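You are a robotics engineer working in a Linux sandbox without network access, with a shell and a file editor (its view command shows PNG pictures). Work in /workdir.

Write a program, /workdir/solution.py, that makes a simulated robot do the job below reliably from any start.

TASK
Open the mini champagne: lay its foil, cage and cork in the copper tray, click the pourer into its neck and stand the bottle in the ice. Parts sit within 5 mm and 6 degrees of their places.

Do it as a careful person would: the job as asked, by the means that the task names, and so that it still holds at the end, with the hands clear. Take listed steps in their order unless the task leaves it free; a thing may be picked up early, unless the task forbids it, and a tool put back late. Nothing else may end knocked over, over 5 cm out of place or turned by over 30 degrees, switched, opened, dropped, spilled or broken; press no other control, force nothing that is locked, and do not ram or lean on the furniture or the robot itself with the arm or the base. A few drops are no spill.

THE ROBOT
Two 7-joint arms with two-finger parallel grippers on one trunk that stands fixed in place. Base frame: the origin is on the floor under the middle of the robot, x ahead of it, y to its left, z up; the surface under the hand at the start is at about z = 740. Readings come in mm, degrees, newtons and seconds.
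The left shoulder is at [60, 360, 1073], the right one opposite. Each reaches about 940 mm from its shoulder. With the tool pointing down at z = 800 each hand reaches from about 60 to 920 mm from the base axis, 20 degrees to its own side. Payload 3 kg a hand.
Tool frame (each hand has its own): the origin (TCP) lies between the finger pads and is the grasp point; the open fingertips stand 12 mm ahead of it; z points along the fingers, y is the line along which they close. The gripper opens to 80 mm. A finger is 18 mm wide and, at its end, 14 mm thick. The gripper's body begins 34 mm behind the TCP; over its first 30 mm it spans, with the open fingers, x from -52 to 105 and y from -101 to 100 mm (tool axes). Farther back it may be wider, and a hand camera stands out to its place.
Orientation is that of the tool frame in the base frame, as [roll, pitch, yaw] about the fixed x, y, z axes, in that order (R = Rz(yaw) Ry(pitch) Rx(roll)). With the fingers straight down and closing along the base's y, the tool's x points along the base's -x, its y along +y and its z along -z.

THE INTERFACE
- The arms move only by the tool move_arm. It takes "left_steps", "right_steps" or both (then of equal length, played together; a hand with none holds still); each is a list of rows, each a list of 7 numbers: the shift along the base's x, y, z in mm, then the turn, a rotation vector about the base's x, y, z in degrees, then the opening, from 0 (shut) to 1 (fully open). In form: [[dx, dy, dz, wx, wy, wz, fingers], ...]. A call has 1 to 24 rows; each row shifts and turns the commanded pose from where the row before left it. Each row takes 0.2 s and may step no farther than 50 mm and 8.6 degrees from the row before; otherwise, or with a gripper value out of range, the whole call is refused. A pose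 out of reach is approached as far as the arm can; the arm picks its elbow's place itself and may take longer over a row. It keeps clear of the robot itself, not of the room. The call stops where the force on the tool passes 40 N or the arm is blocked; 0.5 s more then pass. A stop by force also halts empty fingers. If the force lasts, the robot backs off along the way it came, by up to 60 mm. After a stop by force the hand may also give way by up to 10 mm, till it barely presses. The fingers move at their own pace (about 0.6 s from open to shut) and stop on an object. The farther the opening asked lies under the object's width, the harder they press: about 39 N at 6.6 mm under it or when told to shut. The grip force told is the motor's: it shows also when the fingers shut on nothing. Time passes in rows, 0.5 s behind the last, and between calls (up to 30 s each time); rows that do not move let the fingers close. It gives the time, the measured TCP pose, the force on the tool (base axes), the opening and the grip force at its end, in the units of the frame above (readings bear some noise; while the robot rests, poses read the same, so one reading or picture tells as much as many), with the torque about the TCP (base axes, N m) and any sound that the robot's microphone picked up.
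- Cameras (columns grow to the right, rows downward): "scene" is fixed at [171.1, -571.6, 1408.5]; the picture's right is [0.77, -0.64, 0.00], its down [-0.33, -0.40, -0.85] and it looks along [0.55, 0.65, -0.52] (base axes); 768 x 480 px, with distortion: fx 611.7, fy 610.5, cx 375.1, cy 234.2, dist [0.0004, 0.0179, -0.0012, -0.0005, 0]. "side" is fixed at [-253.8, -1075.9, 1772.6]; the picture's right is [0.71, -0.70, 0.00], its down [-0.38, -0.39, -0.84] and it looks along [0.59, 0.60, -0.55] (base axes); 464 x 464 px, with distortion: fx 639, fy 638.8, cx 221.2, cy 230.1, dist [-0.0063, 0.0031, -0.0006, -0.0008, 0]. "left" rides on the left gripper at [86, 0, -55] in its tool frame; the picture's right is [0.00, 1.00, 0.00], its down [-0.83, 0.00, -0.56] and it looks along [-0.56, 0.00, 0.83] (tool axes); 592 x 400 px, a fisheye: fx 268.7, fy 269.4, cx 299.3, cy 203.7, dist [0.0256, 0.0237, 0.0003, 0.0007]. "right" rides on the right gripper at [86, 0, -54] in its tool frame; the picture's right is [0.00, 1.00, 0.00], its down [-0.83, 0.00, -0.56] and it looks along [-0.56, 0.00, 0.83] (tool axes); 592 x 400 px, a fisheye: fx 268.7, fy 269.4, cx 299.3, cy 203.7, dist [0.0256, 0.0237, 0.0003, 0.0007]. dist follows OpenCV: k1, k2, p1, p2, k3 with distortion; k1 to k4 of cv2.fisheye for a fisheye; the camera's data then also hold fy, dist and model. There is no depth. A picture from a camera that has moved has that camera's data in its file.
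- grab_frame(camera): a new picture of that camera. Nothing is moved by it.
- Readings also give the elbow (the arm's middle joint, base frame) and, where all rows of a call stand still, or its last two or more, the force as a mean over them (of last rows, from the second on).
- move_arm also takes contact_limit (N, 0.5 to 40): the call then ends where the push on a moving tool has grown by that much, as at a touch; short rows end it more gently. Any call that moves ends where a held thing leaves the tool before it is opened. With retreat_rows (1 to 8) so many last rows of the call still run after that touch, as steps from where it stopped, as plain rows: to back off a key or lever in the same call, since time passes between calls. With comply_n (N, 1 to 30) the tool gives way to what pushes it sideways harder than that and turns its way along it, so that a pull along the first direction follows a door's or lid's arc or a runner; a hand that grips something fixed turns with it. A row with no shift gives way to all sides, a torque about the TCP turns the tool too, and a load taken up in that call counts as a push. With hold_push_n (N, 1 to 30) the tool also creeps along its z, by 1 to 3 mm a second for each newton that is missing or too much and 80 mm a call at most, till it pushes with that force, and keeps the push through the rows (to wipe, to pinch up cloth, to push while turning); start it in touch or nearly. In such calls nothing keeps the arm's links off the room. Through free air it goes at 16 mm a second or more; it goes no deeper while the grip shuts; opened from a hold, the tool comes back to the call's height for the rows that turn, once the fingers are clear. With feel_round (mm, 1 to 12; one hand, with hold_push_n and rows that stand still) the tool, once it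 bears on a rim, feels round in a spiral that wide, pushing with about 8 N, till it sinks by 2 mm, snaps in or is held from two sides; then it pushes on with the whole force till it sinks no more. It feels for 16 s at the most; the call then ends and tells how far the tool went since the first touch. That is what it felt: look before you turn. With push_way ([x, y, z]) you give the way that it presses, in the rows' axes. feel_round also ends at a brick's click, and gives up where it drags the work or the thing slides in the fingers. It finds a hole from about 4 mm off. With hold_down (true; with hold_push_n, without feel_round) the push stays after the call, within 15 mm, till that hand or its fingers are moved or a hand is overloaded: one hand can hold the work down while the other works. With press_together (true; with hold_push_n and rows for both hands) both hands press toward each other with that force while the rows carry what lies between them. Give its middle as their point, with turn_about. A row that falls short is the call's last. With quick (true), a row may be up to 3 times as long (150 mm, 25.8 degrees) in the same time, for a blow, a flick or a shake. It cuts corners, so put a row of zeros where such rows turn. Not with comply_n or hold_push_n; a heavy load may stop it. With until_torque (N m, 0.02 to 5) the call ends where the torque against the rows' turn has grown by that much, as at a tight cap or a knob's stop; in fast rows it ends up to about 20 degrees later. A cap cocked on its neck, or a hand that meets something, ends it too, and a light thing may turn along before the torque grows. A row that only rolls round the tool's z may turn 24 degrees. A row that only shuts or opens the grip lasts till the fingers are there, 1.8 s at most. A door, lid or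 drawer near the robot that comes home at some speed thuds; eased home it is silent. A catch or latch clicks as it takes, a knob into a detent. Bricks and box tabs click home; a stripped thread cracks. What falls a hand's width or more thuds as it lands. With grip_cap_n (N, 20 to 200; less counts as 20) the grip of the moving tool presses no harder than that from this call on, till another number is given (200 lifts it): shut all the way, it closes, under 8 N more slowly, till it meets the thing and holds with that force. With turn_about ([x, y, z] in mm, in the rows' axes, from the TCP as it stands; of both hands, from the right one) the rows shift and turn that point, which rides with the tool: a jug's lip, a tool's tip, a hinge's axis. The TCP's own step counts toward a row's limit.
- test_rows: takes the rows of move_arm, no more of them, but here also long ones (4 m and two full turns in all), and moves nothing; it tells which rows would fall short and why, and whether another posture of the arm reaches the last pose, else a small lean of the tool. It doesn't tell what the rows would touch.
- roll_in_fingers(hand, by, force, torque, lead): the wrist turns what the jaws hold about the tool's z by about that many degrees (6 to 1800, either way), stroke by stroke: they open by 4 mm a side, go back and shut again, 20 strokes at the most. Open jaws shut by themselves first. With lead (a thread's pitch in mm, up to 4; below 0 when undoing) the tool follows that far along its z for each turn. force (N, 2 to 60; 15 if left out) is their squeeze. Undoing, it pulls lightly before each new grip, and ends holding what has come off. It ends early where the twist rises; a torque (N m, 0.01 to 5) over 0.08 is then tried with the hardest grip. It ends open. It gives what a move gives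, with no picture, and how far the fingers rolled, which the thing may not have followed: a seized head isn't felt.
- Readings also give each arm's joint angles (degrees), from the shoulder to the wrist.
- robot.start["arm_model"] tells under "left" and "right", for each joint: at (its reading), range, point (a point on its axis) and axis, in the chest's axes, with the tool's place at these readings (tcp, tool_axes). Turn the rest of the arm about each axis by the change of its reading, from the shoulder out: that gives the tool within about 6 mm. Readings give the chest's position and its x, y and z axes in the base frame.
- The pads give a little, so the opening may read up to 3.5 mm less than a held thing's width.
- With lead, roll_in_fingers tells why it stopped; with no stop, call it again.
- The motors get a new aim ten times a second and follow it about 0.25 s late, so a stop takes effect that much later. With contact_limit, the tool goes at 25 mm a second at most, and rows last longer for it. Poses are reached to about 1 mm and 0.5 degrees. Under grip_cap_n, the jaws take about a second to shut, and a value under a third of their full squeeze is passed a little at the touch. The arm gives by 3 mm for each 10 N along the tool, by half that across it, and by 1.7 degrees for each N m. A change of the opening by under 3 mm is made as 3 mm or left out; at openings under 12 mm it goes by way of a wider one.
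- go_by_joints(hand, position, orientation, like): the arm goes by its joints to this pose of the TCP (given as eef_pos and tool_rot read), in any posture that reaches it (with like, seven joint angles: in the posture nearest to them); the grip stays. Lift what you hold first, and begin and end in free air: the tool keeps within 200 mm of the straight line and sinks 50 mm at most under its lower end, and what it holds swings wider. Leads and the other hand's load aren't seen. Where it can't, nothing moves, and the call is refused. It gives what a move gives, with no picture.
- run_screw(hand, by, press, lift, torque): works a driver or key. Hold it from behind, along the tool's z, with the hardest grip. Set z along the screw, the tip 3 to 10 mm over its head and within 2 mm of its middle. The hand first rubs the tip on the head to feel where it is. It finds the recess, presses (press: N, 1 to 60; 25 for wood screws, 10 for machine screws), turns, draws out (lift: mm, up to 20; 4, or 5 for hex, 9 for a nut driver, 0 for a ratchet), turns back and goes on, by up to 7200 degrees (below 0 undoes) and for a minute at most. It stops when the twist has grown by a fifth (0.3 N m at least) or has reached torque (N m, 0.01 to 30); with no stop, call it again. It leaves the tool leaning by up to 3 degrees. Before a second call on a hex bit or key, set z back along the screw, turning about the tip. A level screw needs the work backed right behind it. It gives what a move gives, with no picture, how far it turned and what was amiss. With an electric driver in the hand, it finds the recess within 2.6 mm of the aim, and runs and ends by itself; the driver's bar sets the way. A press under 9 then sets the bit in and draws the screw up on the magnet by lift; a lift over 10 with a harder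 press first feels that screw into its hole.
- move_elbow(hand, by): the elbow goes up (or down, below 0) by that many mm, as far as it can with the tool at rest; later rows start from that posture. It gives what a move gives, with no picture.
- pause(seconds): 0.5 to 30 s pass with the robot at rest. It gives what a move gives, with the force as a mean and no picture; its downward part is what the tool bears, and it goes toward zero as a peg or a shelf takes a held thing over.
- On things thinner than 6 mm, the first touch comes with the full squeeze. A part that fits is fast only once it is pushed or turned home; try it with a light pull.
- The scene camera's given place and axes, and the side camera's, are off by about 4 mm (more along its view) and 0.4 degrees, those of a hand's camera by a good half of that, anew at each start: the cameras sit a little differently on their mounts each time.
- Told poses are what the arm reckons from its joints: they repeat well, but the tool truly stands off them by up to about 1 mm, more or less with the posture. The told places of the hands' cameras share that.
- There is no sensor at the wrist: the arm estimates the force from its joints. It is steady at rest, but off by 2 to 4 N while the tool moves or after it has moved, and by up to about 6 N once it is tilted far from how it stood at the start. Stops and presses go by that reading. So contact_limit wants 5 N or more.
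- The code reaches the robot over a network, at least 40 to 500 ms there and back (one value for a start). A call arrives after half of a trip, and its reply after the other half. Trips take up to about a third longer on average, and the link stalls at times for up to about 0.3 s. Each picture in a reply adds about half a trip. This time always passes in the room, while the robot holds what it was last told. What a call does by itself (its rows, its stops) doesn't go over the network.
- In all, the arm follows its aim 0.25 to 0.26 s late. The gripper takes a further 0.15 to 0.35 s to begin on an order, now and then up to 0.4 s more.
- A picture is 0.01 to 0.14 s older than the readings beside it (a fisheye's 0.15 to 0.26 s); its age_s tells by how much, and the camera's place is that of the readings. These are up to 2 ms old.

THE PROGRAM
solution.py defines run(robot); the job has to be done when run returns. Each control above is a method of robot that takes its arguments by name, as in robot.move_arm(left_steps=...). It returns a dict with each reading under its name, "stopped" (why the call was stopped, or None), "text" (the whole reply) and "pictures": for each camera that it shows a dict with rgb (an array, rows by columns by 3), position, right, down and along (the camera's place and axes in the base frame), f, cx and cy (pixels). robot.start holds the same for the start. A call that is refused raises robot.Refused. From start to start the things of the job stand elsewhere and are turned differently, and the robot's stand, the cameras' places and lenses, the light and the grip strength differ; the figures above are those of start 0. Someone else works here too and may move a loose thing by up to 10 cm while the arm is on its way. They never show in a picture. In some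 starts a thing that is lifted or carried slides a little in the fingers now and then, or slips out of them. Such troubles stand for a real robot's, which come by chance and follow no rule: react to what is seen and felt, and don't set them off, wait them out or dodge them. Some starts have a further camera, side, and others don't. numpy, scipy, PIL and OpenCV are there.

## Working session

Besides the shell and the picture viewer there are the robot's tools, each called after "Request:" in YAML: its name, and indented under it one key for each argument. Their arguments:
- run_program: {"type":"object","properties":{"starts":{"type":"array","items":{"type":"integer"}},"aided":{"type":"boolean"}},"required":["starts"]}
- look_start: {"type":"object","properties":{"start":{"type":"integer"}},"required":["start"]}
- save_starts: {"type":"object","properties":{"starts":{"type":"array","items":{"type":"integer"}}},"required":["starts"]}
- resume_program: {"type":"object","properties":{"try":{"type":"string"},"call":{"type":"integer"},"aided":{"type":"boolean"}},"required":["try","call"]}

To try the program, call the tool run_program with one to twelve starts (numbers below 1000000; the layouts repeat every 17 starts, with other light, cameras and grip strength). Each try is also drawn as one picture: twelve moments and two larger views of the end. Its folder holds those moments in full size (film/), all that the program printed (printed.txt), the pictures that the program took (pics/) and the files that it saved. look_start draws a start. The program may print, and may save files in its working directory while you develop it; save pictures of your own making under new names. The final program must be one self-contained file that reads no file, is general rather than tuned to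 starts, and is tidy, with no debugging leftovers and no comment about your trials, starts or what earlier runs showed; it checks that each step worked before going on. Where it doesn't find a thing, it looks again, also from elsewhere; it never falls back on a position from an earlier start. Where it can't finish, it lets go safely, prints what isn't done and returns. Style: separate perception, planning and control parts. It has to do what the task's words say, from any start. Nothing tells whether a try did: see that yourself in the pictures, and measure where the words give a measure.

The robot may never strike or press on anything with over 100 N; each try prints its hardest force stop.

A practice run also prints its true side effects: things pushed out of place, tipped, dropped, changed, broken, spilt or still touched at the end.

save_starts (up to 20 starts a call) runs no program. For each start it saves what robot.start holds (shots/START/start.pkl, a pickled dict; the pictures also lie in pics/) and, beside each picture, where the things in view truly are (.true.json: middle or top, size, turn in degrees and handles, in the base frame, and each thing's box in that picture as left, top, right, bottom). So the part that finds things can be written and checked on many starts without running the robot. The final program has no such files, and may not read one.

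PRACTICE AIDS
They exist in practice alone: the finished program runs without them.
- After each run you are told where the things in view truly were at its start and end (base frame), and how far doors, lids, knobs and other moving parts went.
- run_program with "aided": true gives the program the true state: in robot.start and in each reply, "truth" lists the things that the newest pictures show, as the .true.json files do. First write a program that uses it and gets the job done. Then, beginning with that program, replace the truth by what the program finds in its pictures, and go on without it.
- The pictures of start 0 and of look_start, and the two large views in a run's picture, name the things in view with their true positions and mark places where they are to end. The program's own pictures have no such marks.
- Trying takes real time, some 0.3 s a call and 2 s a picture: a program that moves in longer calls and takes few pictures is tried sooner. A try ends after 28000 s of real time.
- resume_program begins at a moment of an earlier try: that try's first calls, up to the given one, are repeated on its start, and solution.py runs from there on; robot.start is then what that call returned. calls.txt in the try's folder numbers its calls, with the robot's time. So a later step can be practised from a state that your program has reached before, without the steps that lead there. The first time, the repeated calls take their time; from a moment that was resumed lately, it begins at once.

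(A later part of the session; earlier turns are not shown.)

Request:
run_program:
  starts: [158,156,175,159,162,163,164,167]
  aided: true

```text
start 158: the program ran to its end; ended at 524 s after 282 calls; force stops 0; side effects: none; picture: runs/062_start158/film.png
truly, at the start (base frame, mm): chiller tray middle [584.0, -57.0, 788.0], turned -167.0 degrees; mini champagne bottle middle [317.0, -5.0, 835.0], turned 121.0 degrees; gold foil middle [317.0, -5.0, 932.0], turned 121.0 degrees; copper pourer middle [540.0, -215.0, 777.0], turned 0.0 degrees; bottle leaflet middle [560.0, 236.0, 873.0], turned -11.0 degrees
truly, at the end (base frame, mm): chiller tray middle [584.0, -57.0, 788.0], turned -167.0 degrees; mini champagne bottle middle [639.0, -47.0, 851.0], turned -169.0 degrees; gold foil middle [552.0, -102.0, 765.0], turned 92.0 degrees; wire cage middle [497.0, -103.0, 761.0], turned -167.0 degrees; small cork middle [514.0, -37.0, 761.0], turned 176.0 degrees; copper pourer middle [639.0, -47.0, 962.0], turned 105.0 degrees; bottle leaflet middle [560.0, 236.0, 873.0], turned -11.0 degrees
Trying again, since the left arm has no clear way.
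The job is done.
calls 281 pictures 49 cpu 97s time 524s
rss 413
SCORE foil 2.1/z765/t0 cage 0.3/z761/t0 cork 1.3/z761/t180 bottle 2.8/z851/t0 yaws 0 -2 pourer z962

start 156: the program ran to its end; ended at 591 s after 295 calls; force stops 0; side effects: none; picture: runs/062_start156/film.png
truly, at the start (base frame, mm): chiller tray middle [751.0, -59.0, 788.0], turned -176.0 degrees; mini champagne bottle middle [621.0, 134.0, 835.0], turned -165.0 degrees; gold foil middle [621.0, 134.0, 932.0], turned -165.0 degrees; copper pourer middle [585.0, -40.0, 777.0], turned -90.0 degrees
truly, at the end (base frame, mm): chiller tray middle [751.0, -59.0, 788.0], turned -176.0 degrees; mini champagne bottle middle [805.0, -52.0, 851.0], turned -167.0 degrees; gold foil middle [714.0, -96.0, 765.0], turned 165.0 degrees; wire cage middle [658.0, -91.0, 761.0], turned -177.0 degrees; small cork middle [684.0, -30.0, 761.0], turned 71.0 degrees; copper pourer middle [805.0, -52.0, 962.0], turned -83.0 degrees; bottle leaflet middle [1028.0, -11.0, 873.0], turned -85.0 degrees
Trying again, since the bottle met something on its way down.
Stopped, since there is no clear way to put down the bottle. Not done: stand the bottle in the ice; see that the pourer still holds; see that the parts are in place; move the hands clear.
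calls 294 pictures 51 cpu 104s time 590s
rss 389
SCORE foil 0.8/z765/t0 cage 0.4/z761/t0 cork 1.4/z761/t180 bottle 3.3/z851/t0 yaws -1 9 pourer z962

start 175: the program ran to its end; ended at 534 s after 262 calls; force stops 0; side effects: none; picture: runs/062_start175/film.png
truly, at the start (base frame, mm): chiller tray middle [584.0, -57.0, 788.0], turned -167.0 degrees; mini champagne bottle middle [317.0, -6.0, 835.0], turned 121.0 degrees; gold foil middle [317.0, -6.0, 932.0], turned 121.0 degrees; copper pourer middle [540.0, -215.0, 777.0], turned 0.0 degrees; bottle leaflet middle [560.0, 235.0, 873.0], turned -11.0 degrees
truly, at the end (base frame, mm): chiller tray middle [584.0, -57.0, 788.0], turned -167.0 degrees; mini champagne bottle middle [638.0, -45.0, 851.0], turned -168.0 degrees; gold foil middle [552.0, -102.0, 765.0], turned 70.0 degrees; wire cage middle [496.0, -102.0, 761.0], turned -168.0 degrees; small cork middle [514.0, -38.0, 761.0], turned 165.0 degrees; copper pourer middle [638.0, -45.0, 962.0], turned 114.0 degrees; bottle leaflet middle [560.0, 235.0, 873.0], turned -11.0 degrees
Trying again, since the left arm has no clear way.
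The job is done.
calls 261 pictures 47 cpu 121s time 534s
rss 412
SCORE foil 2.1/z765/t0 cage 1.3/z761/t0 cork 1.3/z761/t180 bottle 0.6/z851/t0 yaws -1 -1 pourer z962

start 159: the program ran to its end; ended at 2182 s after 682 calls; force stops 0; side effects: none; picture: runs/062_start159/film.png
truly, at the start (base frame, mm): chiller tray middle [784.0, -140.0, 788.0], turned -111.0 degrees; mini champagne bottle middle [729.0, 165.0, 835.0], turned -103.0 degrees; gold foil middle [729.0, 165.0, 932.0], turned -103.0 degrees; copper pourer middle [635.0, -90.0, 777.0], turned -90.0 degrees
truly, at the end (base frame, mm): chiller tray middle [784.0, -140.0, 788.0], turned -111.0 degrees; mini champagne bottle middle [631.0, 79.0, 835.0], turned -115.0 degrees; gold foil middle [803.0, -191.0, 765.0], turned -139.0 degrees; wire cage middle [773.0, -239.0, 761.0], turned -97.0 degrees; small cork middle [631.0, 79.0, 931.0], turned -115.0 degrees; copper pourer middle [635.0, -90.0, 777.0], turned -90.0 degrees
Trying again, since the cork is not where it was seen before.
Trying again, since the cork is not where it was seen before.
Trying again, since the cork is not where it was seen before.
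Trying again, since the cork is not where it was seen before.
Trying again, since the cork is not where it was seen before.
Trying again, since the cork is not where it was seen before.
Trying again, since the cork is not where it was seen before.
Trying again, since the cork is not where it was seen before.
Trying again, since the cork is not where it was seen before.
Trying again, since the cork is not where it was seen before.
Stopped, since the cork does not get to its place. Not done: lay the cork in the tray; click the pourer into the neck; put right what has been moved in the tray; stand the bottle in the ice; see that the pourer still holds; see that the parts are in place; move the hands clear.
calls 681 pictures 141 cpu 942s time 2182s
rss 485
SCORE foil 1.3/z765/t0 cage 1.4/z761/t0 cork 284.2/z931/t0 bottle 240.7/z835/t0 yaws 14 -4 pourer z777

start 162: the program ran to its end; ended at 599 s after 296 calls; force stops 0; side effects: none; picture: runs/062_start162/film.png
truly, at the start (base frame, mm): chiller tray middle [798.0, -129.0, 788.0], turned -9.0 degrees; mini champagne bottle middle [761.0, 172.0, 835.0], turned -91.0 degrees; gold foil middle [761.0, 172.0, 932.0], turned -91.0 degrees; copper pourer middle [635.0, 10.0, 777.0], turned -90.0 degrees
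truly, at the end (base frame, mm): chiller tray middle [754.0, -144.0, 788.0], turned -30.0 degrees; mini champagne bottle middle [707.0, -116.0, 851.0], turned -30.0 degrees; gold foil middle [807.0, -134.0, 765.0], turned -120.0 degrees; wire cage middle [848.0, -170.0, 761.0], turned -32.0 degrees; small cork middle [794.0, -207.0, 761.0], turned -105.0 degrees; copper pourer middle [707.0, -116.0, 962.0], turned -8.0 degrees
The job is done.
calls 295 pictures 49 cpu 108s time 599s
rss 403
SCORE foil 0.9/z765/t0 cage 0.8/z761/t0 cork 1.2/z761/t180 bottle 0.8/z851/t0 yaws -2 0 pourer z962

start 163: the program ran to its end; ended at 556 s after 288 calls; force stops 0; side effects: none; picture: runs/062_start163/film.png
truly, at the start (base frame, mm): chiller tray middle [733.0, -139.0, 788.0], turned -72.0 degrees; mini champagne bottle middle [714.0, 91.0, 835.0], turned 119.0 degrees; gold foil middle [714.0, 91.0, 932.0], turned 119.0 degrees; copper pourer middle [585.0, -40.0, 777.0], turned -90.0 degrees
truly, at the end (base frame, mm): chiller tray middle [733.0, -139.0, 788.0], turned -72.0 degrees; mini champagne bottle middle [715.0, -86.0, 851.0], turned -73.0 degrees; gold foil middle [779.0, -167.0, 765.0], turned 86.0 degrees; wire cage middle [786.0, -221.0, 761.0], turned -73.0 degrees; small cork middle [720.0, -212.0, 761.0], turned 174.0 degrees; copper pourer middle [715.0, -86.0, 962.0], turned 87.0 degrees
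The job is done.
calls 287 pictures 46 cpu 83s time 555s
rss 388
SCORE foil 0.8/z765/t0 cage 0.6/z761/t0 cork 0.4/z761/t180 bottle 1.2/z851/t0 yaws -1 -1 pourer z962

start 164: the program ran to its end; ended at 817 s after 419 calls; force stops 0; side effects: none; picture: runs/062_start164/film.png
truly, at the start (base frame, mm): chiller tray middle [766.0, -71.0, 788.0], turned -95.0 degrees; mini champagne bottle middle [669.0, 194.0, 835.0], turned -52.0 degrees; gold foil middle [669.0, 194.0, 932.0], turned -52.0 degrees; copper pourer middle [585.0, -40.0, 777.0], turned -90.0 degrees
truly, at the end (base frame, mm): chiller tray middle [766.0, -71.0, 788.0], turned -95.0 degrees; mini champagne bottle middle [769.0, -15.0, 851.0], turned -97.0 degrees; gold foil middle [796.0, -114.0, 765.0], turned -73.0 degrees; wire cage middle [782.0, -168.0, 761.0], turned -94.0 degrees; small cork middle [724.0, -131.0, 761.0], turned -49.0 degrees; copper pourer middle [769.0, -15.0, 962.0], turned -122.0 degrees
The job is done.
calls 418 pictures 82 cpu 108s time 817s
rss 416
SCORE foil 1.4/z765/t0 cage 0.7/z761/t0 cork 2.2/z761/t180 bottle 2.2/z851/t0 yaws 1 -2 pourer z962

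start 167: the program ran to its end; ended at 587 s after 300 calls; force stops 0; side effects: none; picture: runs/062_start167/film.png
truly, at the start (base frame, mm): chiller tray middle [798.0, -154.0, 788.0], turned -82.0 degrees; mini champagne bottle middle [730.0, 74.0, 835.0], turned -167.0 degrees; gold foil middle [730.0, 74.0, 932.0], turned -167.0 degrees; copper pourer middle [585.0, -40.0, 777.0], turned -90.0 degrees
truly, at the end (base frame, mm): chiller tray middle [798.0, -154.0, 788.0], turned -82.0 degrees; mini champagne bottle middle [789.0, -99.0, 851.0], turned -82.0 degrees; gold foil middle [838.0, -188.0, 765.0], turned 144.0 degrees; wire cage middle [835.0, -244.0, 761.0], turned -82.0 degrees; small cork middle [772.0, -223.0, 761.0], turned -15.0 degrees; copper pourer middle [789.0, -99.0, 962.0], turned 2.0 degrees
The job is done.
calls 299 pictures 51 cpu 83s time 586s
rss 384
SCORE foil 0.8/z765/t0 cage 1.1/z761/t0 cork 0.5/z761/t180 bottle 1.4/z851/t0 yaws 0 0 pourer z962
```

```bash
cd /workdir; for d in runs/062_*; do echo "$(basename $d) $(grep 'twist\|confirm cage True\|approach cage\|misplacement cage' $d/log.txt | awk '/twist/{printf "%s/%s ",$2,$4} /confirm/{for(i=1;i<=NF;i++) if($i=="yaw") printf "=%s ",$(i+1)} /approach/{printf "| "} /mispl/{printf "m%s ",$3}')"; done | cut -c1-420; n=$(grep -n "approach bottle" runs/062_start156/log.txt | tail -1 | cut -d: -f1); sed -n "$((n-3)),+45p" runs/062_start156/log.txt | cut -c1-190 | sed 's/ q\[[^]]*\]//'
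```

```text
062_start156 | -12.0/-1.3 1.0/-0.2 4.0/3.5 =3.5 m3.6 m3.4 =3.5 | -3.0/0.4 5.0/5.3 =5.3 m4.1 m4.0 =5.3 | -5.0/-0.1 1.0/1.2 -2.0/-0.6 =-0.6 m1.7 =-0.6 m1.6 
062_start158 | -4.0/-1.1 0.0/-0.9 1.0/0.6 =0.6 m0.9 =0.6 | -2.0/-1.2 2.0/0.7 =0.7 m1.8 =0.7 | -2.0/-0.6 3.0/2.8 =2.8 m2.8 =2.8 m2.9 =2.8 m2.4 
062_start159 | 2.0/0.9 0.0/1.0 =1.0 m0.8 =1.0 | -2.0/-1.1 1.0/-0.1 =-0.1 m1.1 =-0.1 | -2.0/-2.0 9.0/7.0 =7.0 m7.6 m7.7 =7.0 | -6.0/-0.0 -1.0/-1.2 21.0/19.8 =19.8 m17.4 m17.4 =19.8 | -21.0/-1.4 1.0/-0.2 -2.0/-2.1 =-2.1 m6.5 m6.7 =-2.1 | 0.0/-1.4 0.0/-2.0 =-2.0 m16.6 m16.8 =-2.0 | 0.0/-2.1 -1.0/-3.0 =-3.0 m15.8 m16.0 =-3.0 | 0.0/-1.9 -5.0/-7.2 =-7.2 m12.3 m12.5 =-7.2 | -1.0/-8.8 23.0/14.3 =14.3 m36.0 m36.2 =14.3 | 1.0/
062_start162 | 1.0/2.0 -1.0/0.6 =0.6 m1.1 =0.6 | -1.0/0.2 -4.0/2.3 =2.3 m3.7 m3.6 =2.3 | 1.0/2.8 -1.0/1.3 =1.3 m1.0 =1.3 m1.7 =1.3 m1.5 
062_start163 | -3.0/-1.5 2.0/0.7 =0.7 m1.9 =0.7 | -1.0/0.5 0.0/-0.2 =-0.2 m1.2 =-0.2 | 0.0/-0.0 0.0/0.5 =0.5 m0.7 =0.5 m1.3 =0.5 m1.3 
062_start164 | -2.0/-1.4 1.0/-0.0 =-0.0 m1.9 =-0.0 | 13.0/12.1 10.0/22.0 -6.0/16.3 -1.0/14.7 -13.0/1.0 =1.0 m10.7 m10.6 =1.0 | -3.0/-1.9 5.0/3.2 =3.2 m4.4 m4.5 =3.2 | -3.0/-0.1 5.0/5.1 =5.1 m4.4 m4.5 =5.1 | -6.0/-0.4 -1.0/-1.7 -4.0/-6.3 =-6.3 m4.9 m5.0 =-6.3 | 0.0/-5.1 28.0/22.8 =22.8 m23.3 m23.3 =22.8 | -23.0/-0.3 0.0/-1.1 -1.0/-2.1 =-2.1 m0.8 =-2.1 m0.9 =-2.2 m0.8 
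062_start167 | 3.0/0.9 -3.0/-1.9 =-1.9 m2.8 =-1.9 | -2.0/-3.8 0.0/-3.7 =-3.7 m0.9 =-3.7 | 4.0/0.3 0.0/0.1 -2.0/-2.4 =-2.4 m1.9 =-2.4 m1.8 =-2.4 m1.8 
062_start175 | 0.0/0.3 -3.0/-2.3 =-2.3 m2.3 =-2.3 | 1.0/-1.6 8.0/6.6 =6.6 m6.8 m6.8 =6.6 | -7.0/-0.1 1.0/0.7 1.0/1.5 =1.5 m1.0 =1.5 m1.7 =1.5 m1.0 
  #271 542s r 8  [583.7  70.5 940.6] h-85 t-60 l-0 F[-1.3  2.9  1.2] w53.6/0  
  #273 picture 49 right
    confirm bottle True [579.7 131.3 739.8] y-165.3 z[0. 0. 1.] ERR [-0.3 -0.3 -0.2] yaw -0.3 tilt 0.2/0 (0.3s)
    approach bottle cost 0.7 pick [579.8 132.  905.8] h-85 t-60 l-0 anchor tray (1.8s)
  #274 545s r 1  [584.7  71.4 940.8] h-85 t-60 l-0 F[-0.3  1.4  1.4] w53.6/0  
  #275 548s r 15 {'contact_limit': 7.0} [580.6 131.6 905.8] h-85 t-60 l-0 F[-0.3  2.3  2.8] w53.6/0  
  #276 550s r 1 {'grip_cap_n': 200} [580.5 131.8 906. ] h-85 t-60 l-0 F[-0.4  2.3  2.5] w28.6/39  
  #277 551s r 1 {'grip_cap_n': 200} [580.5 131.8 906. ] h-85 t-60 l-0 F[-0.4  2.2  2.5] w28.6/39  
  #278 554s r 9  [579.8 131.8 932.8] h-85 t-60 l0 F[-1.6  0.6  4.4] w26.2/39  
    delivery 12 (0.1s)
  #279 558s r 12  [ 806.3  -53.9 1026. ] h-96 t-60 l-0 F[ 0.   2.4 -4.5] w26.4/39  
  #281 picture 50 right
  #282 561s r 4  [ 805.8 -184.3 1025.8] h-96 t-60 l-0 F[-1.1  1.2 -4.4] w26.5/39  
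  #284 picture 51 right
    !! bottle SLID in right by [-17.2   1.8 -21.3] now [806. -48. 929.] yaw -169.0 tilt 3
  #285 564s r 4  [ 806.1  -53.5 1026.1] h-95 t-60 l-0 F[-1.2  1.8 -3.5] w26.4/38  
    confirm tray True [750.9 -58.5 740. ] y-175.6 z[0. 0. 1.] ERR [ -0.1   0.5 -48. ] yaw 0.4 tilt 0.0/0 (0.1s)
  #286 566s r 1  [ 806.1  -55.6 1025.9] h-95 t-60 l-0 F[ 0.1  1.8 -3.2] w26.4/39  
  #287 567s r 1  [ 804.9  -53.7 1027.7] h-96 t-60 l0 F[-0.7  1.9 -2.5] w26.4/39  
    carry [805.7 -54.2 922. ] h-96 t-60 l0 (0.4s)
    !! bottle SLID in right by [-1.9  0.1 -3. ] now [806. -53. 851.] yaw -168.0 tilt 0
  #288 571s r 17 {'contact_limit': 7.0} [805.9 -53.7 949.1] h-95 t-60 l0 F[ 0.2  1.5 -1.8] w26.3/39  stopped in row 17 (right hand): the force on the tool changed by 
    lower 27.1 (0.0s)
  #289 573s r 3 {'contact_limit': 7.0} [806.  -53.9 963.4] h-95 t-60 l0 F[-0.5  0.6 -3.4] w26.3/39  
    delivery raised NoWay('there is no clear way to put down the bottle') (0.1s)
    carry raised NoWay('there is no clear way to put down the bottle') (0.1s)
    delivery raised NoWay('there is no clear way to put down the bottle') (1.6s)
    carry raised NoWay('there is no clear way to put down the bottle') (1.6s)
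    delivery raised NoWay('there is no clear way to put down the bottle') (1.8s)
    carry raised NoWay('there is no clear way to put down the bottle') (1.8s)
    delivery raised NoWay('there is no clear way to put down the bottle') (1.6s)
    carry raised NoWay('there is no clear way to put down the bottle') (1.6s)
    delivery raised NoWay('there is no clear way to put down the bottle') (1.5s)
    carry raised NoWay('there is no clear way to put down the bottle') (1.5s)
Traceback (most recent call last):
  File "solution.py", line 2347, in run
    persevere(step)
    ~~~~~~~~~^^^^^^
  File "solution.py", line 1929, in persevere
    return step()
  File "solution.py", line 2327, in chill_bottle
    self.lay(BOTTLE)
    ~~~~~~~~^^^^^^^^
  File "solution.py", line 2285, in lay
    self.fetch(thing, lambda hops: tray_goal(thing, keep_yaw=thing in (CAGE, BOTTLE) and hops < 4), finish)
    ~~~~~~~~~~^^^^^^^^^^^^^^^^^^^^^^^^^^^^^^^^^^^^^^^^^^^^^^^^^^^^^^^^^^^^^^^^^^^^^^^^^^^^^^^^^^^^^^^^^^^^^
```

```bash
cd /workdir; n=$(grep -n "approach cage" runs/062_start159/log.txt | tail -1 | cut -d: -f1); sed -n "$n,+75p" runs/062_start159/log.txt | cut -c1-190 | sed 's/ z\[[^]]*\]//'
```

```text
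    approach cage cost 0.6 pick [ 772.8 -239.2  773. ] h-78 t-37 l0 anchor tray (1.3s)
  #370 706s r 1  [ 779.1 -269.8  812.8] h-78 t-38 l0 F[ 0.1 -0.1 -1.7] w46.9/0 q[-1 58  0 70 40 68 56]  
  #371 709s r 11 {'contact_limit': 7.0} [ 772.8 -237.9  773.2] h-78 t-37 l0 F[ 1.  -0.9 -0.2] w46.9/0 q[ 1 60  1 70 41 64 56]  
  #372 711s r 1 {'grip_cap_n': 200} [ 773.1 -238.1  773.3] h-78 t-37 l0 F[ 1.1 -0.9 -0.2] w29.0/36 q[ 1 60  1 70 41 64 56]  
  #373 712s r 1 {'grip_cap_n': 200} [ 773.1 -238.1  773.3] h-78 t-37 l0 F[ 1.  -0.9 -0.1] w29.0/36 q[ 1 60  1 70 41 64 56]  
    !! cage MOVED by [-2.  0. 56.] now [ 772. -239.  817.] yaw -82.0 tilt 0
  #374 716s r 13  [ 772.7 -238.5  829.3] h-78 t-37 l0 F[-0.3  0.5 -1.4] w29.0/36 q[ 1 54  1 74 40 66 58]  
    delivery 2 (0.1s)
  #375 717s r 2  [ 772.3 -238.2  873.1] h-91 t-38 l0 F[ 0.3 -0.3  0.5] w29.0/36 q[ 2 45  0 84 46 58 66]  
  #377 picture 76 right
    confirm tray True [ 783.7 -141.2  740. ] y-111.0 ERR [ -0.3  -1.2 -48. ] yaw -0.0 tilt 0.0/0 (0.1s)
  #379 picture 77 right
    twist 1.0 err 15.7
  #380 722s r 1  [ 773.7 -238.9  872.8] h-92 t-37 l0 F[ 0.6  0.1 -0.2] w29.0/36 q[ 2 45  0 84 46 57 66]  
    carry [ 773.  -238.9  773. ] h-92 t-38 l-0 (0.4s)
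  #381 726s r 16 {'contact_limit': 7.0} [ 773.7 -239.3  794.8] h-92 t-38 l0 F[-1.3  0.1 -1.3] w29.0/36 q[ 3 53  0 82 49 53 62]  
  #382 730s r 20 {'contact_limit': 5} [ 773.5 -238.8  773.4] h-92 t-38 l0 F[-0.7 -0.6  2.9] w29.0/36 q[ 3 56  0 80 49 53 61]  
    lower 0.4 (0.0s)
  #383 732s r 1  [ 773.4 -239.   772.9] h-92 t-38 l0 F[ 0.2 -0.7  0.7] w46.9/0 q[ 3 56  0 80 49 53 61]  
  #385 picture 78 right
    twist -16.0 err 0.2
  #386 735s r 5  [ 772.7 -269.3  812.9] h-92 t-38 l0 F[ 1.1 -0.6 -0.5] w46.9/0 q[ 1 51 -1 82 48 56 61]  
  #388 picture 79 right
    confirm cage True [ 773.3 -239.9  744. ] y-96.8 ERR [ 0.3 -0.9  0.5] yaw 0.2 tilt 0.0/0 (0.0s)
    misplacement cage 11.8 views 1 (0.0s)
    journey [12] (0.0s)
  #389 741s r 12  [ 690.1 -288.6  878.6] h-150 t-60 l0 F[ 2.3  0.3 -0.4] w46.9/0 q[ -7  26  12 120 135  29  23]  
  #391 picture 80 right
    find cage False  (0.3s)
    journey [3, 'J', 5] (0.2s)
  #392 745s r 3  [ 689.5 -287.7  959.9] h-150 t-60 l-0 F[1.3 0.6 0. ] w46.9/0 q[ -8  16  15 122 126  24  36]  
  #393 750s r J  [ 711.9 -166.1 1020.2] h130 t-60 l0 F[ 1.2  1.1 -0.3] w46.9/0 q[ 28  24   0 103 -71  64 -60] dq2 
  #394 752s r 5  [ 711.7 -165.9  879.1] h130 t-60 l-0 F[1.2 1.9 0.5] w46.9/0 q[ 29  38  -2 102 -77  60 -47]  
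  #396 picture 81 right
    find cage True [ 772.1 -239.9  744. ] y-96.8 ERR [-0.9 -0.9  0.5] yaw 0.2 tilt 0.0/0 (0.7s)
    misplacement cage 12.0 views 2 (0.1s)
  #397 778s r 1  [ 710.8 -166.6  878.2] h130 t-60 l-0 F[ 1.2  2.1 -0.3] w42.0/0 q[ 29  38  -2 102 -77  59 -47]  
    journey [3, 'J', 2] (0.2s)
  #398 779s r 3  [ 710.7 -167.   959.5] h130 t-60 l-0 F[2.2 0.5 0. ] w42.0/0 q[ 29  29  -1 104 -74  62 -54]  
  #399 783s r J  [ 595.7   59.7 1020.3] h29 t45 l0 F[1.3 0.2 0.8] w42.0/0 q[ 30  17   2 117 -67   3  68] dq3 
  #400 784s r 2  [595.3  60.3 981.4] h29 t45 l-0 F[1.9 2.  0.7] w42.0/0 q[ 33  22  -2 113 -87   1  88]  
  #402 picture 82 right
    confirm bottle False  (0.1s)
    find bottle False  (0.9s)
    journey [0, 'J', 5] (0.2s)
  #403 794s r J  [ 619.1   30.5 1019.9] h170 t-10 l-0 F[ 1.6 -0.7  0.9] w42.0/0 q[  33   22    4   98  -11   54 -128] dq4 
  #404 795s r 5  [677.2  69.9 975.7] h170 t-10 l0 F[0.6 1.5 1.7] w42.0/0 q[  35   38    2   78  -10   57 -128]  
  #406 picture 83 right
    confirm bottle True [619.2  80.3 740.3] y-110.7 ERR [-11.9   2.1 -15.7] yaw -0.7 tilt 0.5/0 (0.1s)
    journey [0, 'J', 5] (0.3s)
  #407 825s r J  [ 577.7   -5.  1020. ] h-71 t-67 l-0 F[ 0.8 -1.  -0.1] w42.0/0 q[ 21  21  -3 109  72  77  52] dq0 
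  #408 827s r 5  [635.6  35.3 966.2] h-71 t-67 l0 F[ 0.7 -1.  -0.1] w42.0/0 q[21 37 -1 93 73 75 53]  
  #410 picture 84 right
    confirm bottle True [629.9  81.6 740.1] y-110.7 ERR [ -0.9   2.4 -15.9] yaw -0.7 tilt 0.2/0 (0.1s)
    journey [0, 'J', 'J', 'J', 1] (0.3s)
  #411 853s r J  [666.  -47.1 902.9] h-52 t-21 l3 F[-0.8 -0.7  0.3] w42.0/0 q[24 36 -2 93 27 57 59] dq0 
  #412 855s r J  [ 696.7 -178.8  969.8] h-39 t20 l8 F[ 1.6  0.9 -0.1] w42.0/0 q[ 22  19  -5 114 -21  31  74] dq0 
  #413 857s r J  [596.1  62.5 981.2] h29 t45 l0 F[0.6 0.4 0.4] w42.0/0 q[ 32  22  -1 113 -86   1  87] dq1 
  #414 858s r 1  [596.3  61.2 982.6] h29 t45 l0 F[ 0.3  0.  -1. ] w42.0/0 q[ 31  22   0 114 -82   1  84]  
  #416 picture 85 right
    confirm bottle False  (0.0s)
    find bottle False  (0.2s)
    journey [0, 'J', 2] (0.2s)
  #417 867s r J  [ 676.6   73.1 1020.3] h170 t-10 l-0 F[0.6 0.  0.6] w42.0/0 q[  34   36    3   76  -11   62 -129] dq3 
  #418 868s r 2  [675.8  73.7 975.1] h170 t-10 l0 F[0.5 0.2 0.2] w42.0/0 q[  34   39    4   78  -11   57 -128]  
  #420 picture 86 right
    confirm bottle True [619.   80.4 740.3] y-110.7 ERR [-12.1   2.2 -15.7] yaw -0.7 tilt 0.5/0 (0.1s)
    journey [0, 'J', 4] (0.3s)
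  #421 899s r J  [ 578.2   -4.5 1020.3] h-71 t-67 l0 F[ 1.2 -1.   0. ] w42.0/0 q[ 20  21  -1 109  72  76  52] dq2 
  #422 900s r 4  [634.6  34.6 966.8] h-71 t-67 l-0 F[ 1.1 -0.4  0.3] w42.0/0 q[22 36 -2 93 73 75 53]  
  #424 picture 87 right
    confirm bottle True [629.5  81.4 740.1] y-110.7 ERR [ -1.2   2.1 -15.9] yaw -0.7 tilt 0.2/0 (0.1s)
    approach raised Setback('the cork is not where it was seen before') (92.7s)
    journey [0, 'J', 'J', 'J', 1] (0.3s)
  #425 927s r J  [665.8 -49.2 901.9] h-52 t-21 l3 F[-0.2 -0.3 -0.7] w42.0/0 q[24 36 -2 92 27 58 58] dq1 
  #426 930s r J  [ 696.6 -180.2  969.5] h-39 t20 l7 F[ 0.3 -0.1  0.5] w42.0/0 q[ 22  19  -5 114 -20  32  73] dq1 
```

```bash
cd /workdir; ls; wc -l src/*; cat build.sh; cat src/f_job*
```

```text
build.sh
dev
lg.sh
mont.py
pics
runs
shots
solution.py
src
start0
tools_list.py
view
   126 src/a_base.py
   184 src/b_kit.py
   664 src/c_see.py
   722 src/d_plan.py
   215 src/e_control.py
   441 src/f_job.py
  2352 total
#!/bin/bash
# build.sh [dev]: concatenates src/*.py (and the dev tail) into solution.py
cd /workdir; cat src/*.py > solution.py; [ "$1" = dev ] && cat dev/tail.py >> solution.py; [ -n "$2" ] && cat "$2" >> solution.py
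python -c "import ast;ast.parse(open('solution.py').read())" && wc -l solution.py

# ======================================================================================
# The job
# ======================================================================================

MOST_MOVES = 10     # for one thing, with all regrips and second tries
WELL_PLACED, STILL_PLACED, IN_THE_WELL = 3.2, 4.2, 12.0     # the well in the ice centres the bottle by itself
SURVEY_POINTS = np.array([(x, y, TABLE) for x, y in ((650, 0), (400, -50), (650, -300), (650, 220), (850, -100), (400, -330), (400, 200))])
ASLANT = unit(RING + 1.7 * UP)
SIDESTEPS = 130 * towards(np.arange(0.0, 360.0, 45.0))
PARKED = Pose((540, -390, 1080), hand_frame(35, 0))


def persevere(step, tries=3):
    """Runs a step, again after a setback."""
    for _ in range(tries - 1):
        try:
            return step()
        except Setback as setback:
            print(f'Trying again, since {setback}.')
    return step()


class Job:
    """The left hand holds the bottle; the right hand fetches and places everything."""

    def __init__(self, robot):
        self.rig, self.scene = Rig(robot), Scene()
        self.left, self.right = Hand(self.rig, 'left'), Hand(self.rig, 'right')
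        self.slips = Counter()

    def steps(self):
        return [('find the bottle, the pourer and the tray', self.survey),
                ('bring the tray within reach', self.draw_tray_near),
                ('take hold of the bottle', self.hold_bottle),
                ('lay the foil in the tray', lambda: self.lay(FOIL)),
                ('lay the cage in the tray', lambda: self.lay(CAGE)),
                ('lay the cork in the tray', lambda: self.lay(CORK)),
                ('click the pourer into the neck', self.fit_pourer),
                ('put right what has been moved in the tray', self.review_parts),
                ('stand the bottle in the ice', self.chill_bottle),
                ('see that the pourer still holds', self.secure_pourer),
                ('see that the parts are in place', self.check_tray),
                ('move the hands clear', self.park)]

    # Getting about

    def other(self, hand):
        return self.right if hand is self.left else self.left

    def planner(self, hand, *without):
        return Planner(hand.arm, self.scene.solids(*without) + self.other(hand).solids(), self.scene.frames())

    def spots(self, hand, thing):
        return staging_spots(self.scene, thing, hand.tool.at if hand.load else self.scene.pose(thing).at,
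                             hand.arm.shoulder, self.planner(hand, thing).solids)

    def travel(self, hand, posture):
        try:
            for leg in self.planner(hand).journey(hand.joints, posture, hand.opening):
                if isinstance(leg, list):
                    hand.move(leg)
                else:
                    hand.swing(leg)
        except (NoWay, Setback) as trouble:
            hand.arm.shunned.append(posture)
            with suppress(Setback):
                self.withdraw(hand)
            raise Setback(trouble) from trouble

    def park(self):
        self.travel(self.right, self.right.arm.solve(PARKED[None])[0][0])

    def withdraw(self, hand):
        hand.move(self.planner(hand).retreat(hand.joints, hand.opening))

    # Looking

    def look(self, hand):
        return hand.look().behind(self.other(hand).solids() + (hand.load.solids(hand.tool) if hand.load else []))

    def spot(self, thing, view):
        """Whether the view shows the thing at its known place or, if it is large enough to tell, anywhere else."""
        if thing in self.scene.poses and self.scene.confirm(thing, view):
            return True
        return thing not in SMALL and self.scene.find(thing, [view])

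    def search(self, thing, focus=None, fronts=UP[None]):
        """Looks for a thing from one place after another, first round where it was last seen. Returns the view that shows it."""
        outlooks, views = [(point, 450, UP[None]) for point in SURVEY_POINTS], []
        if thing in self.scene.poses:
            focus = self.scene.poses[thing].at + 30 * UP if focus is None else focus
            outlooks[:0] = [(focus, 230, ASLANT) if thing in SMALL else (focus, 300, fronts)] * 3
        for target, distance, fronts in outlooks:
            try:
                self.travel(self.right, self.planner(self.right).lookout(target, distance, [view.eye for view in views], fronts))
            except (NoWay, Setback):
                continue
            views.append(self.look(self.right))
            found = self.scene.find(thing, views[-4:]) if thing in SMALL else self.spot(thing, views[-1])
            if TRAY in self.scene.poses:
                self.scene.map_table(views[-1])
            if found:
                return views[-1]
        raise NoWay(f'the {thing.name} is nowhere to be seen')

    def locate(self, thing, view):
        if not self.spot(thing, view):
            self.search(thing)

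    def hunt(self, thing):
        """Looks for a small thing that has fallen. It may lie any way up, which shows best from straight above."""
        self.search(thing)
        with suppress(NoWay, Setback):
            self.travel(self.right, self.planner(self.right).lookout(self.scene.pose(thing).at, 230, [], UP[None]))
        self.scene.find(thing, self.scene.sightings[thing] + [self.look(self.right)])

    def is_placed(self, thing):
        """Whether a thing that was just seen is in its place. In doubt, it is looked at from other sides."""
        sure, limit = (IN_THE_WELL, IN_THE_WELL) if thing is BOTTLE else (WELL_PLACED, STILL_PLACED)
        if self.scene.misplacement(thing) < sure:
            return True
        self.search(thing)
        return self.scene.misplacement(thing) < limit

    def read_label(self):
        """Looks squarely at an edge of the bottle's label, which tells how the bottle and its cage are turned."""
        for _ in range(3):
            if not self.scene.label_is_clear():
                self.search(BOTTLE, fronts=towards(self.scene.pose(BOTTLE).yaw + np.array(LABEL_EDGES)))

    def survey(self):
        for hand in (self.left, self.right):
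            hand.calibrate()
        views = [self.look(self.left), self.look(self.right)]
        self.park()
        views.append(self.look(self.right))
        for thing in (TRAY, LEAFLET, STAND, BOTTLE):
            if not self.scene.find(thing, views):
                self.search(thing)
        for view in views:
            self.scene.map_table(view)

    # Picking and placing

    def approach(self, hand, thing, plan):
        """Brings the hand before a thing, and returns the transfer that `plan` makes for where it is seen from there."""
        for _ in range(4):
            transfer, expected = plan(), self.scene.pose(thing)
            if transfer is None:
                raise NoWay(f'there is no way to take the {thing.name}')
            hand.open(transfer.load.grip.opening)
            self.travel(hand, transfer.posture)
            self.locate(self.scene.whole(thing), self.look(hand))
            pick = self.scene.pose(thing) @ transfer.load.held.inverse()
            if self.scene.pose(thing).near(expected, 5, 8) and hand.tool.near(backed(pick, transfer.load.grip.standoff), 25, 12):
                return replace(transfer, pick=pick)
        raise Setback(f'the {thing.name} is not where it was seen before')

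    def pick_up(self, hand, thing, transfer):
        load, grip = replace(transfer.load, base=self.scene.bases.get(thing)), transfer.load.grip
        waiting = backed(transfer.pick, grip.standoff)
        hand.settle(waiting)
        if hand.feel_to(transfer.pick):
            hand.move_to(waiting, 12)
            raise Setback(f'the fingers met something on their way to the {thing.name}')
        width = grip.width(load.shape, load.height)
        if load.base or not grip.light:
            hand.set_fingers(0, grip_cap_n=grip.squeezes[min(self.slips[thing], len(grip.squeezes) - 1)])
        else:
            hand.grip_lightly(width)
        there = hand.holding and fits_between(width, hand.width)
        if there and not self.pull_off(hand, load, width):
            self.slips[thing] += 1
            hand.leave(grip)
            raise Setback(f'the {thing.name} did not come along with the fingers')
        hand.load = load
        self.scene.take(thing)
        if not there:
            hand.set_fingers(grip.opening)
            raise Setback(f'the {thing.name} is not between the fingers')
        if thing is FOIL and load.base and self.rig.sounds.count('pop') > 1 and self.cage_is_gone(hand):
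            hand.feel_to(transfer.pick.shifted(3 * UP), 3)
            hand.leave(grip)
            self.scene.seat(FOIL, BOTTLE)
            raise Setback('the cage came along inside the foil')

    def cage_is_gone(self, hand):
        """Looks past the lifted foil at the top of the bottle."""
        start = hand.tool
        aside = -40 * unit(start.axes @ CAMERA.at * (1, 1, 0))
        for path in self.planner(hand).sidesteps(hand.joints, start, hand.load, [aside]):
            hand.move(path)
        view = self.look(hand)
        hand.move_to(start)
        return cork_is_bare(self.scene.pose(CORK), view)

    def pull_off(self, hand, load, width):
        """Lifts a thing off its seat. One that would be crushed is let drop back once it is loose, and is taken again lightly."""
        pick = hand.tool
        if load.base and load.grip.light:
            if not hand.loosen():
                return False
            hand.set_fingers(load.grip.opening)
            hand.move_to(pick, 5)
            hand.grip_lightly(width)
        return hand.lift(pick.shifted(load.grip.lift * UP))

    def watch(self, hand, thing):
        """Looks at a thing past the load: from where the hand is, or else from a little aside."""
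        start, view = hand.tool, self.look(hand)
        steps = sorted(SIDESTEPS, key=lambda step: -self.scene.share_shown(thing, view, step))
        missed = False
        for path in chain([[]], islice(self.planner(hand).sidesteps(hand.joints, start, hand.load, steps), 3)):
            if path:
                hand.move(path)
                view = self.look(hand)
                hand.move_to(start)
            if self.scene.in_sight(thing, view):
                if self.spot(thing, view):
                    return
                missed = True
        if missed:
            raise Setback(f'the {thing.name} is not to be seen')

    def check_load(self, hand):
        """Feels how the load sits in the fingers. A cage may also have rolled in them, which its wires show."""
        if not hand.holding:
            raise Setback(f'the {hand.load.shape.name} has slipped out of the fingers')
        hand.load = load = hand.load.slid(hand.width)
        if load.shape is CAGE:
            twist = cage_twist(hand.tool @ load.held, hand.look())
            hand.load = replace(load, held=load.held @ Pose(axes=about(UP, twist)))

    def carry(self, hand, goal):
        """Brings the load to above its goal, and returns the tool's pose for letting it go."""
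        for _ in range(4):
            place, path = self.planner(hand).delivery(hand.joints, hand.tool, hand.load, goal)
            hand.move(path)
            if goal.anchor:
                self.watch(hand, goal.anchor)
            self.check_load(hand)
            release = self.scene.frames().get(goal.anchor, Pose()) @ place @ hand.load.held.inverse()
            if hand.tool.near(release.shifted(goal.rise * UP), 6, 3.5):
                hand.settle(release.shifted(goal.rise * UP))
                return release
        raise Setback(f'the {hand.load.shape.name} does not come to rest above its place')

    def carry_towards(self, hand, thing, aim, goal):
        """Carries the load to its aim or, if there is no way there, to the table. Returns which, and the pose for letting it go."""
        with suppress(NoWay):
            return aim, self.carry(hand, aim)
        load, spots = hand.load, self.spots(hand, thing)
        for stop in stopovers(self.planner(hand), load.shape, hand.tool @ load.held, load.grip, goal, spots):
            with suppress(NoWay):
                return stop, self.carry(hand, stop)
        stop = rest_goal(load.shape, spots)
        return stop, self.carry(hand, stop)

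    def let_go(self, hand, thing):
        load = hand.load
        self.scene.put(thing, self.scene.settled(load.shape, hand.tool @ load.held))
        hand.leave(load.grip)

    def put_down(self, hand, thing, release):
        hand.set_down(release)
        if thing is CAGE:       # it may roll as it touches down or is let go
            hand.set_fingers(hand.load.grip.opening)
            pose = self.scene.settled(CAGE, hand.tool @ hand.load.held)
            twist = cage_twist(pose, hand.look())
            hand.load = replace(hand.load, held=hand.tool.inverse() @ pose @ Pose(axes=about(UP, twist)))
        self.let_go(hand, thing)
        self.locate(thing, self.look(hand))

    def recover(self, hand, thing):
        """After a setback: lifts a load that is still held clear, or looks for one that is lost."""
        if hand.holding:
            hand.feel_to(hand.tool.shifted(15 * UP))
        elif hand.load:
            base = hand.load.base
            self.let_go(hand, thing)
            try:
                if thing in SMALL:
                    self.hunt(thing)
                else:
                    self.locate(thing, self.look(hand))
            except NoWay:
                if not base:
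                    raise
                self.scene.seat(thing, base)    # it may have fallen back; the next grip will tell

    def handle(self, hand, thing, goals, plan, finish):
        """Takes a thing to its goal, with regrips and second tries, until `finish` reports that it is in place."""
        hops = 0
        for _ in range(MOST_MOVES):
            try:
                if not hand.load:
                    goal = goals(hops)
                    transfer = self.approach(hand, thing, lambda: plan(goal))
                    aim = transfer.goal
                    self.pick_up(hand, thing, transfer)
                aim, release = self.carry_towards(hand, thing, aim, goal)
                hops += 1
                if aim is not goal:
                    self.put_down(hand, thing, release)
                elif finish(release):
                    return
            except Setback as setback:
                print(f'Trying again, since {setback}.')
                self.recover(hand, thing)
        raise NoWay(f'the {thing.name} does not get to its place')

    def fetch(self, thing, goals, finish):
        def plan(goal):
            if thing in (CAGE, BOTTLE) and self.scene.whole(thing) is BOTTLE:
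                self.read_label()
            return plan_transfer(self.planner(self.right, thing), self.scene.shape(thing), self.scene.pose(thing),
                                 GRIPS[thing], goal, self.spots(self.right, thing))

        self.handle(self.right, thing, goals, plan, finish)

    def slide_tray(self, transfer, place):
        """Slides the tray over the table by its bucket."""
        hand, held = self.right, transfer.load.held
        hand.settle(backed(transfer.pick, 40))
        if not hand.feel_to(transfer.pick):
            hand.set_fingers(0, grip_cap_n=WALL_GRIP.squeezes[0])
        if hand.holding:
            hand.follow(sweep(hand.tool, place @ held.inverse(), shift=4, angle=2))
            self.scene.put(TRAY, self.scene.settled(TRAY, hand.tool @ held))
        hand.leave(WALL_GRIP)
        self.locate(TRAY, self.look(hand))

    # The steps

    def draw_tray_near(self):
        hand, scene = self.right, self.scene
        place = tray_in_reach(scene, hand.arm)
        for _ in range(4):
            expected = scene.pose(TRAY)
            if place is None or expected.near(place, 4, 3):
                break
            transfer = self.approach(hand, TRAY, lambda: self.planner(hand, TRAY).tow(scene.pose(TRAY), place))
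            if scene.pose(TRAY).near(expected, 12, 6):
                self.slide_tray(transfer, place)
            else:
                place = tray_in_reach(scene, hand.arm)
        self.park()

    def hold_bottle(self):
        hand = self.left

        def plan(goal):
            return self.planner(hand, BOTTLE).transfer(self.scene.shape(BOTTLE), self.scene.pose(BOTTLE), BODY_GRIP, goal)

        def finish(release):
            if hand.set_down(release) > 3 or hand.load.height > BODY_GRIP.spots[0][0] + 5:      # it has slid in the fingers
                self.let_go(hand, BOTTLE)
                return False
            for opening in (hand.width + 6, 0):     # lets it settle flat on the table
                hand.set_fingers(opening)
            self.check_load(hand)
            self.scene.put(BOTTLE, self.scene.settled(BOTTLE, hand.tool @ hand.load.held))
            return True

        self.handle(hand, BOTTLE, lambda _: work_goal(self.scene, self.right.arm.shoulder), plan, finish)

    def lay(self, thing):
        def finish(release):
            self.put_down(self.right, thing, release)
            return self.is_placed(thing)

        try:
            self.fetch(thing, lambda hops: tray_goal(thing, keep_yaw=thing in (CAGE, BOTTLE) and hops < 4), finish)
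        except NoWay:
            if thing is BOTTLE or thing not in self.scene.poses:    # a part that lies somewhere does not hold up the rest
                raise

    def fit_pourer(self):
        def finish(release):
            short = self.right.lower(release.shifted(2 * UP))
            if short > SLIDE or (short > 12 and not self.right.feel_round()):
                raise Setback('the pourer did not find the neck')
            if not self.right.press_home():
                raise Setback('the pourer did not click')
            self.let_go(self.right, POURER)
            self.scene.seat(POURER, BOTTLE)
            return True

        self.fetch(POURER, lambda _: NECK_GOAL, finish)

    def secure_pourer(self):
        if self.rig.sounds.rfind('pop') > self.rig.sounds.rfind('snap'):
            self.fit_pourer()

    def review_parts(self):
        """Puts right the parts that are not in their places, and returns those that still are not."""
        for tries_left in (2, 1, 0):
            view = self.search(TRAY, (self.scene.pose(TRAY) @ IN_TRAY[FOIL]).at)
            for part in PARTS:
                self.locate(part, view)
            astray = [part for part in PARTS if not self.is_placed(part)]
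            if not (astray and tries_left):
                return astray
            for part in astray:
                self.lay(part)

    def check_tray(self):
        if astray := self.review_parts():
            raise NoWay(f'these are not in their places: {", ".join(part.name for part in astray)}')

    def chill_bottle(self):
        if self.left.load:
            self.let_go(self.left, BOTTLE)
            self.withdraw(self.left)
        self.lay(BOTTLE)

    def give_up(self):
        """Stands whatever is held on the table, and moves the hands clear."""
        for hand in (self.right, self.left):
            with suppress(NoWay, Setback):
                if hand.holding and hand is self.right:
                    hand.set_down(self.carry(hand, rest_goal(hand.load.shape, self.spots(hand, hand.load.shape))))
            with suppress(NoWay, Setback):
                if hand.holding:
                    hand.feel_to(hand.tool.shifted(UP * (TABLE - hand.tool.at[2])), 2)
                    hand.leave(hand.load.grip)
                self.withdraw(hand)


def run(robot):
    job = Job(robot)
    steps = job.steps()
    for index, (_, step) in enumerate(steps):
        try:
            persevere(step)
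        except Exception as trouble:    # whatever has gone wrong, the hands let go safely
            job.give_up()
            print(f'Stopped, since {trouble}. Not done: {"; ".join(name for name, _ in steps[index:])}.')
            return
    print('The job is done.')
```

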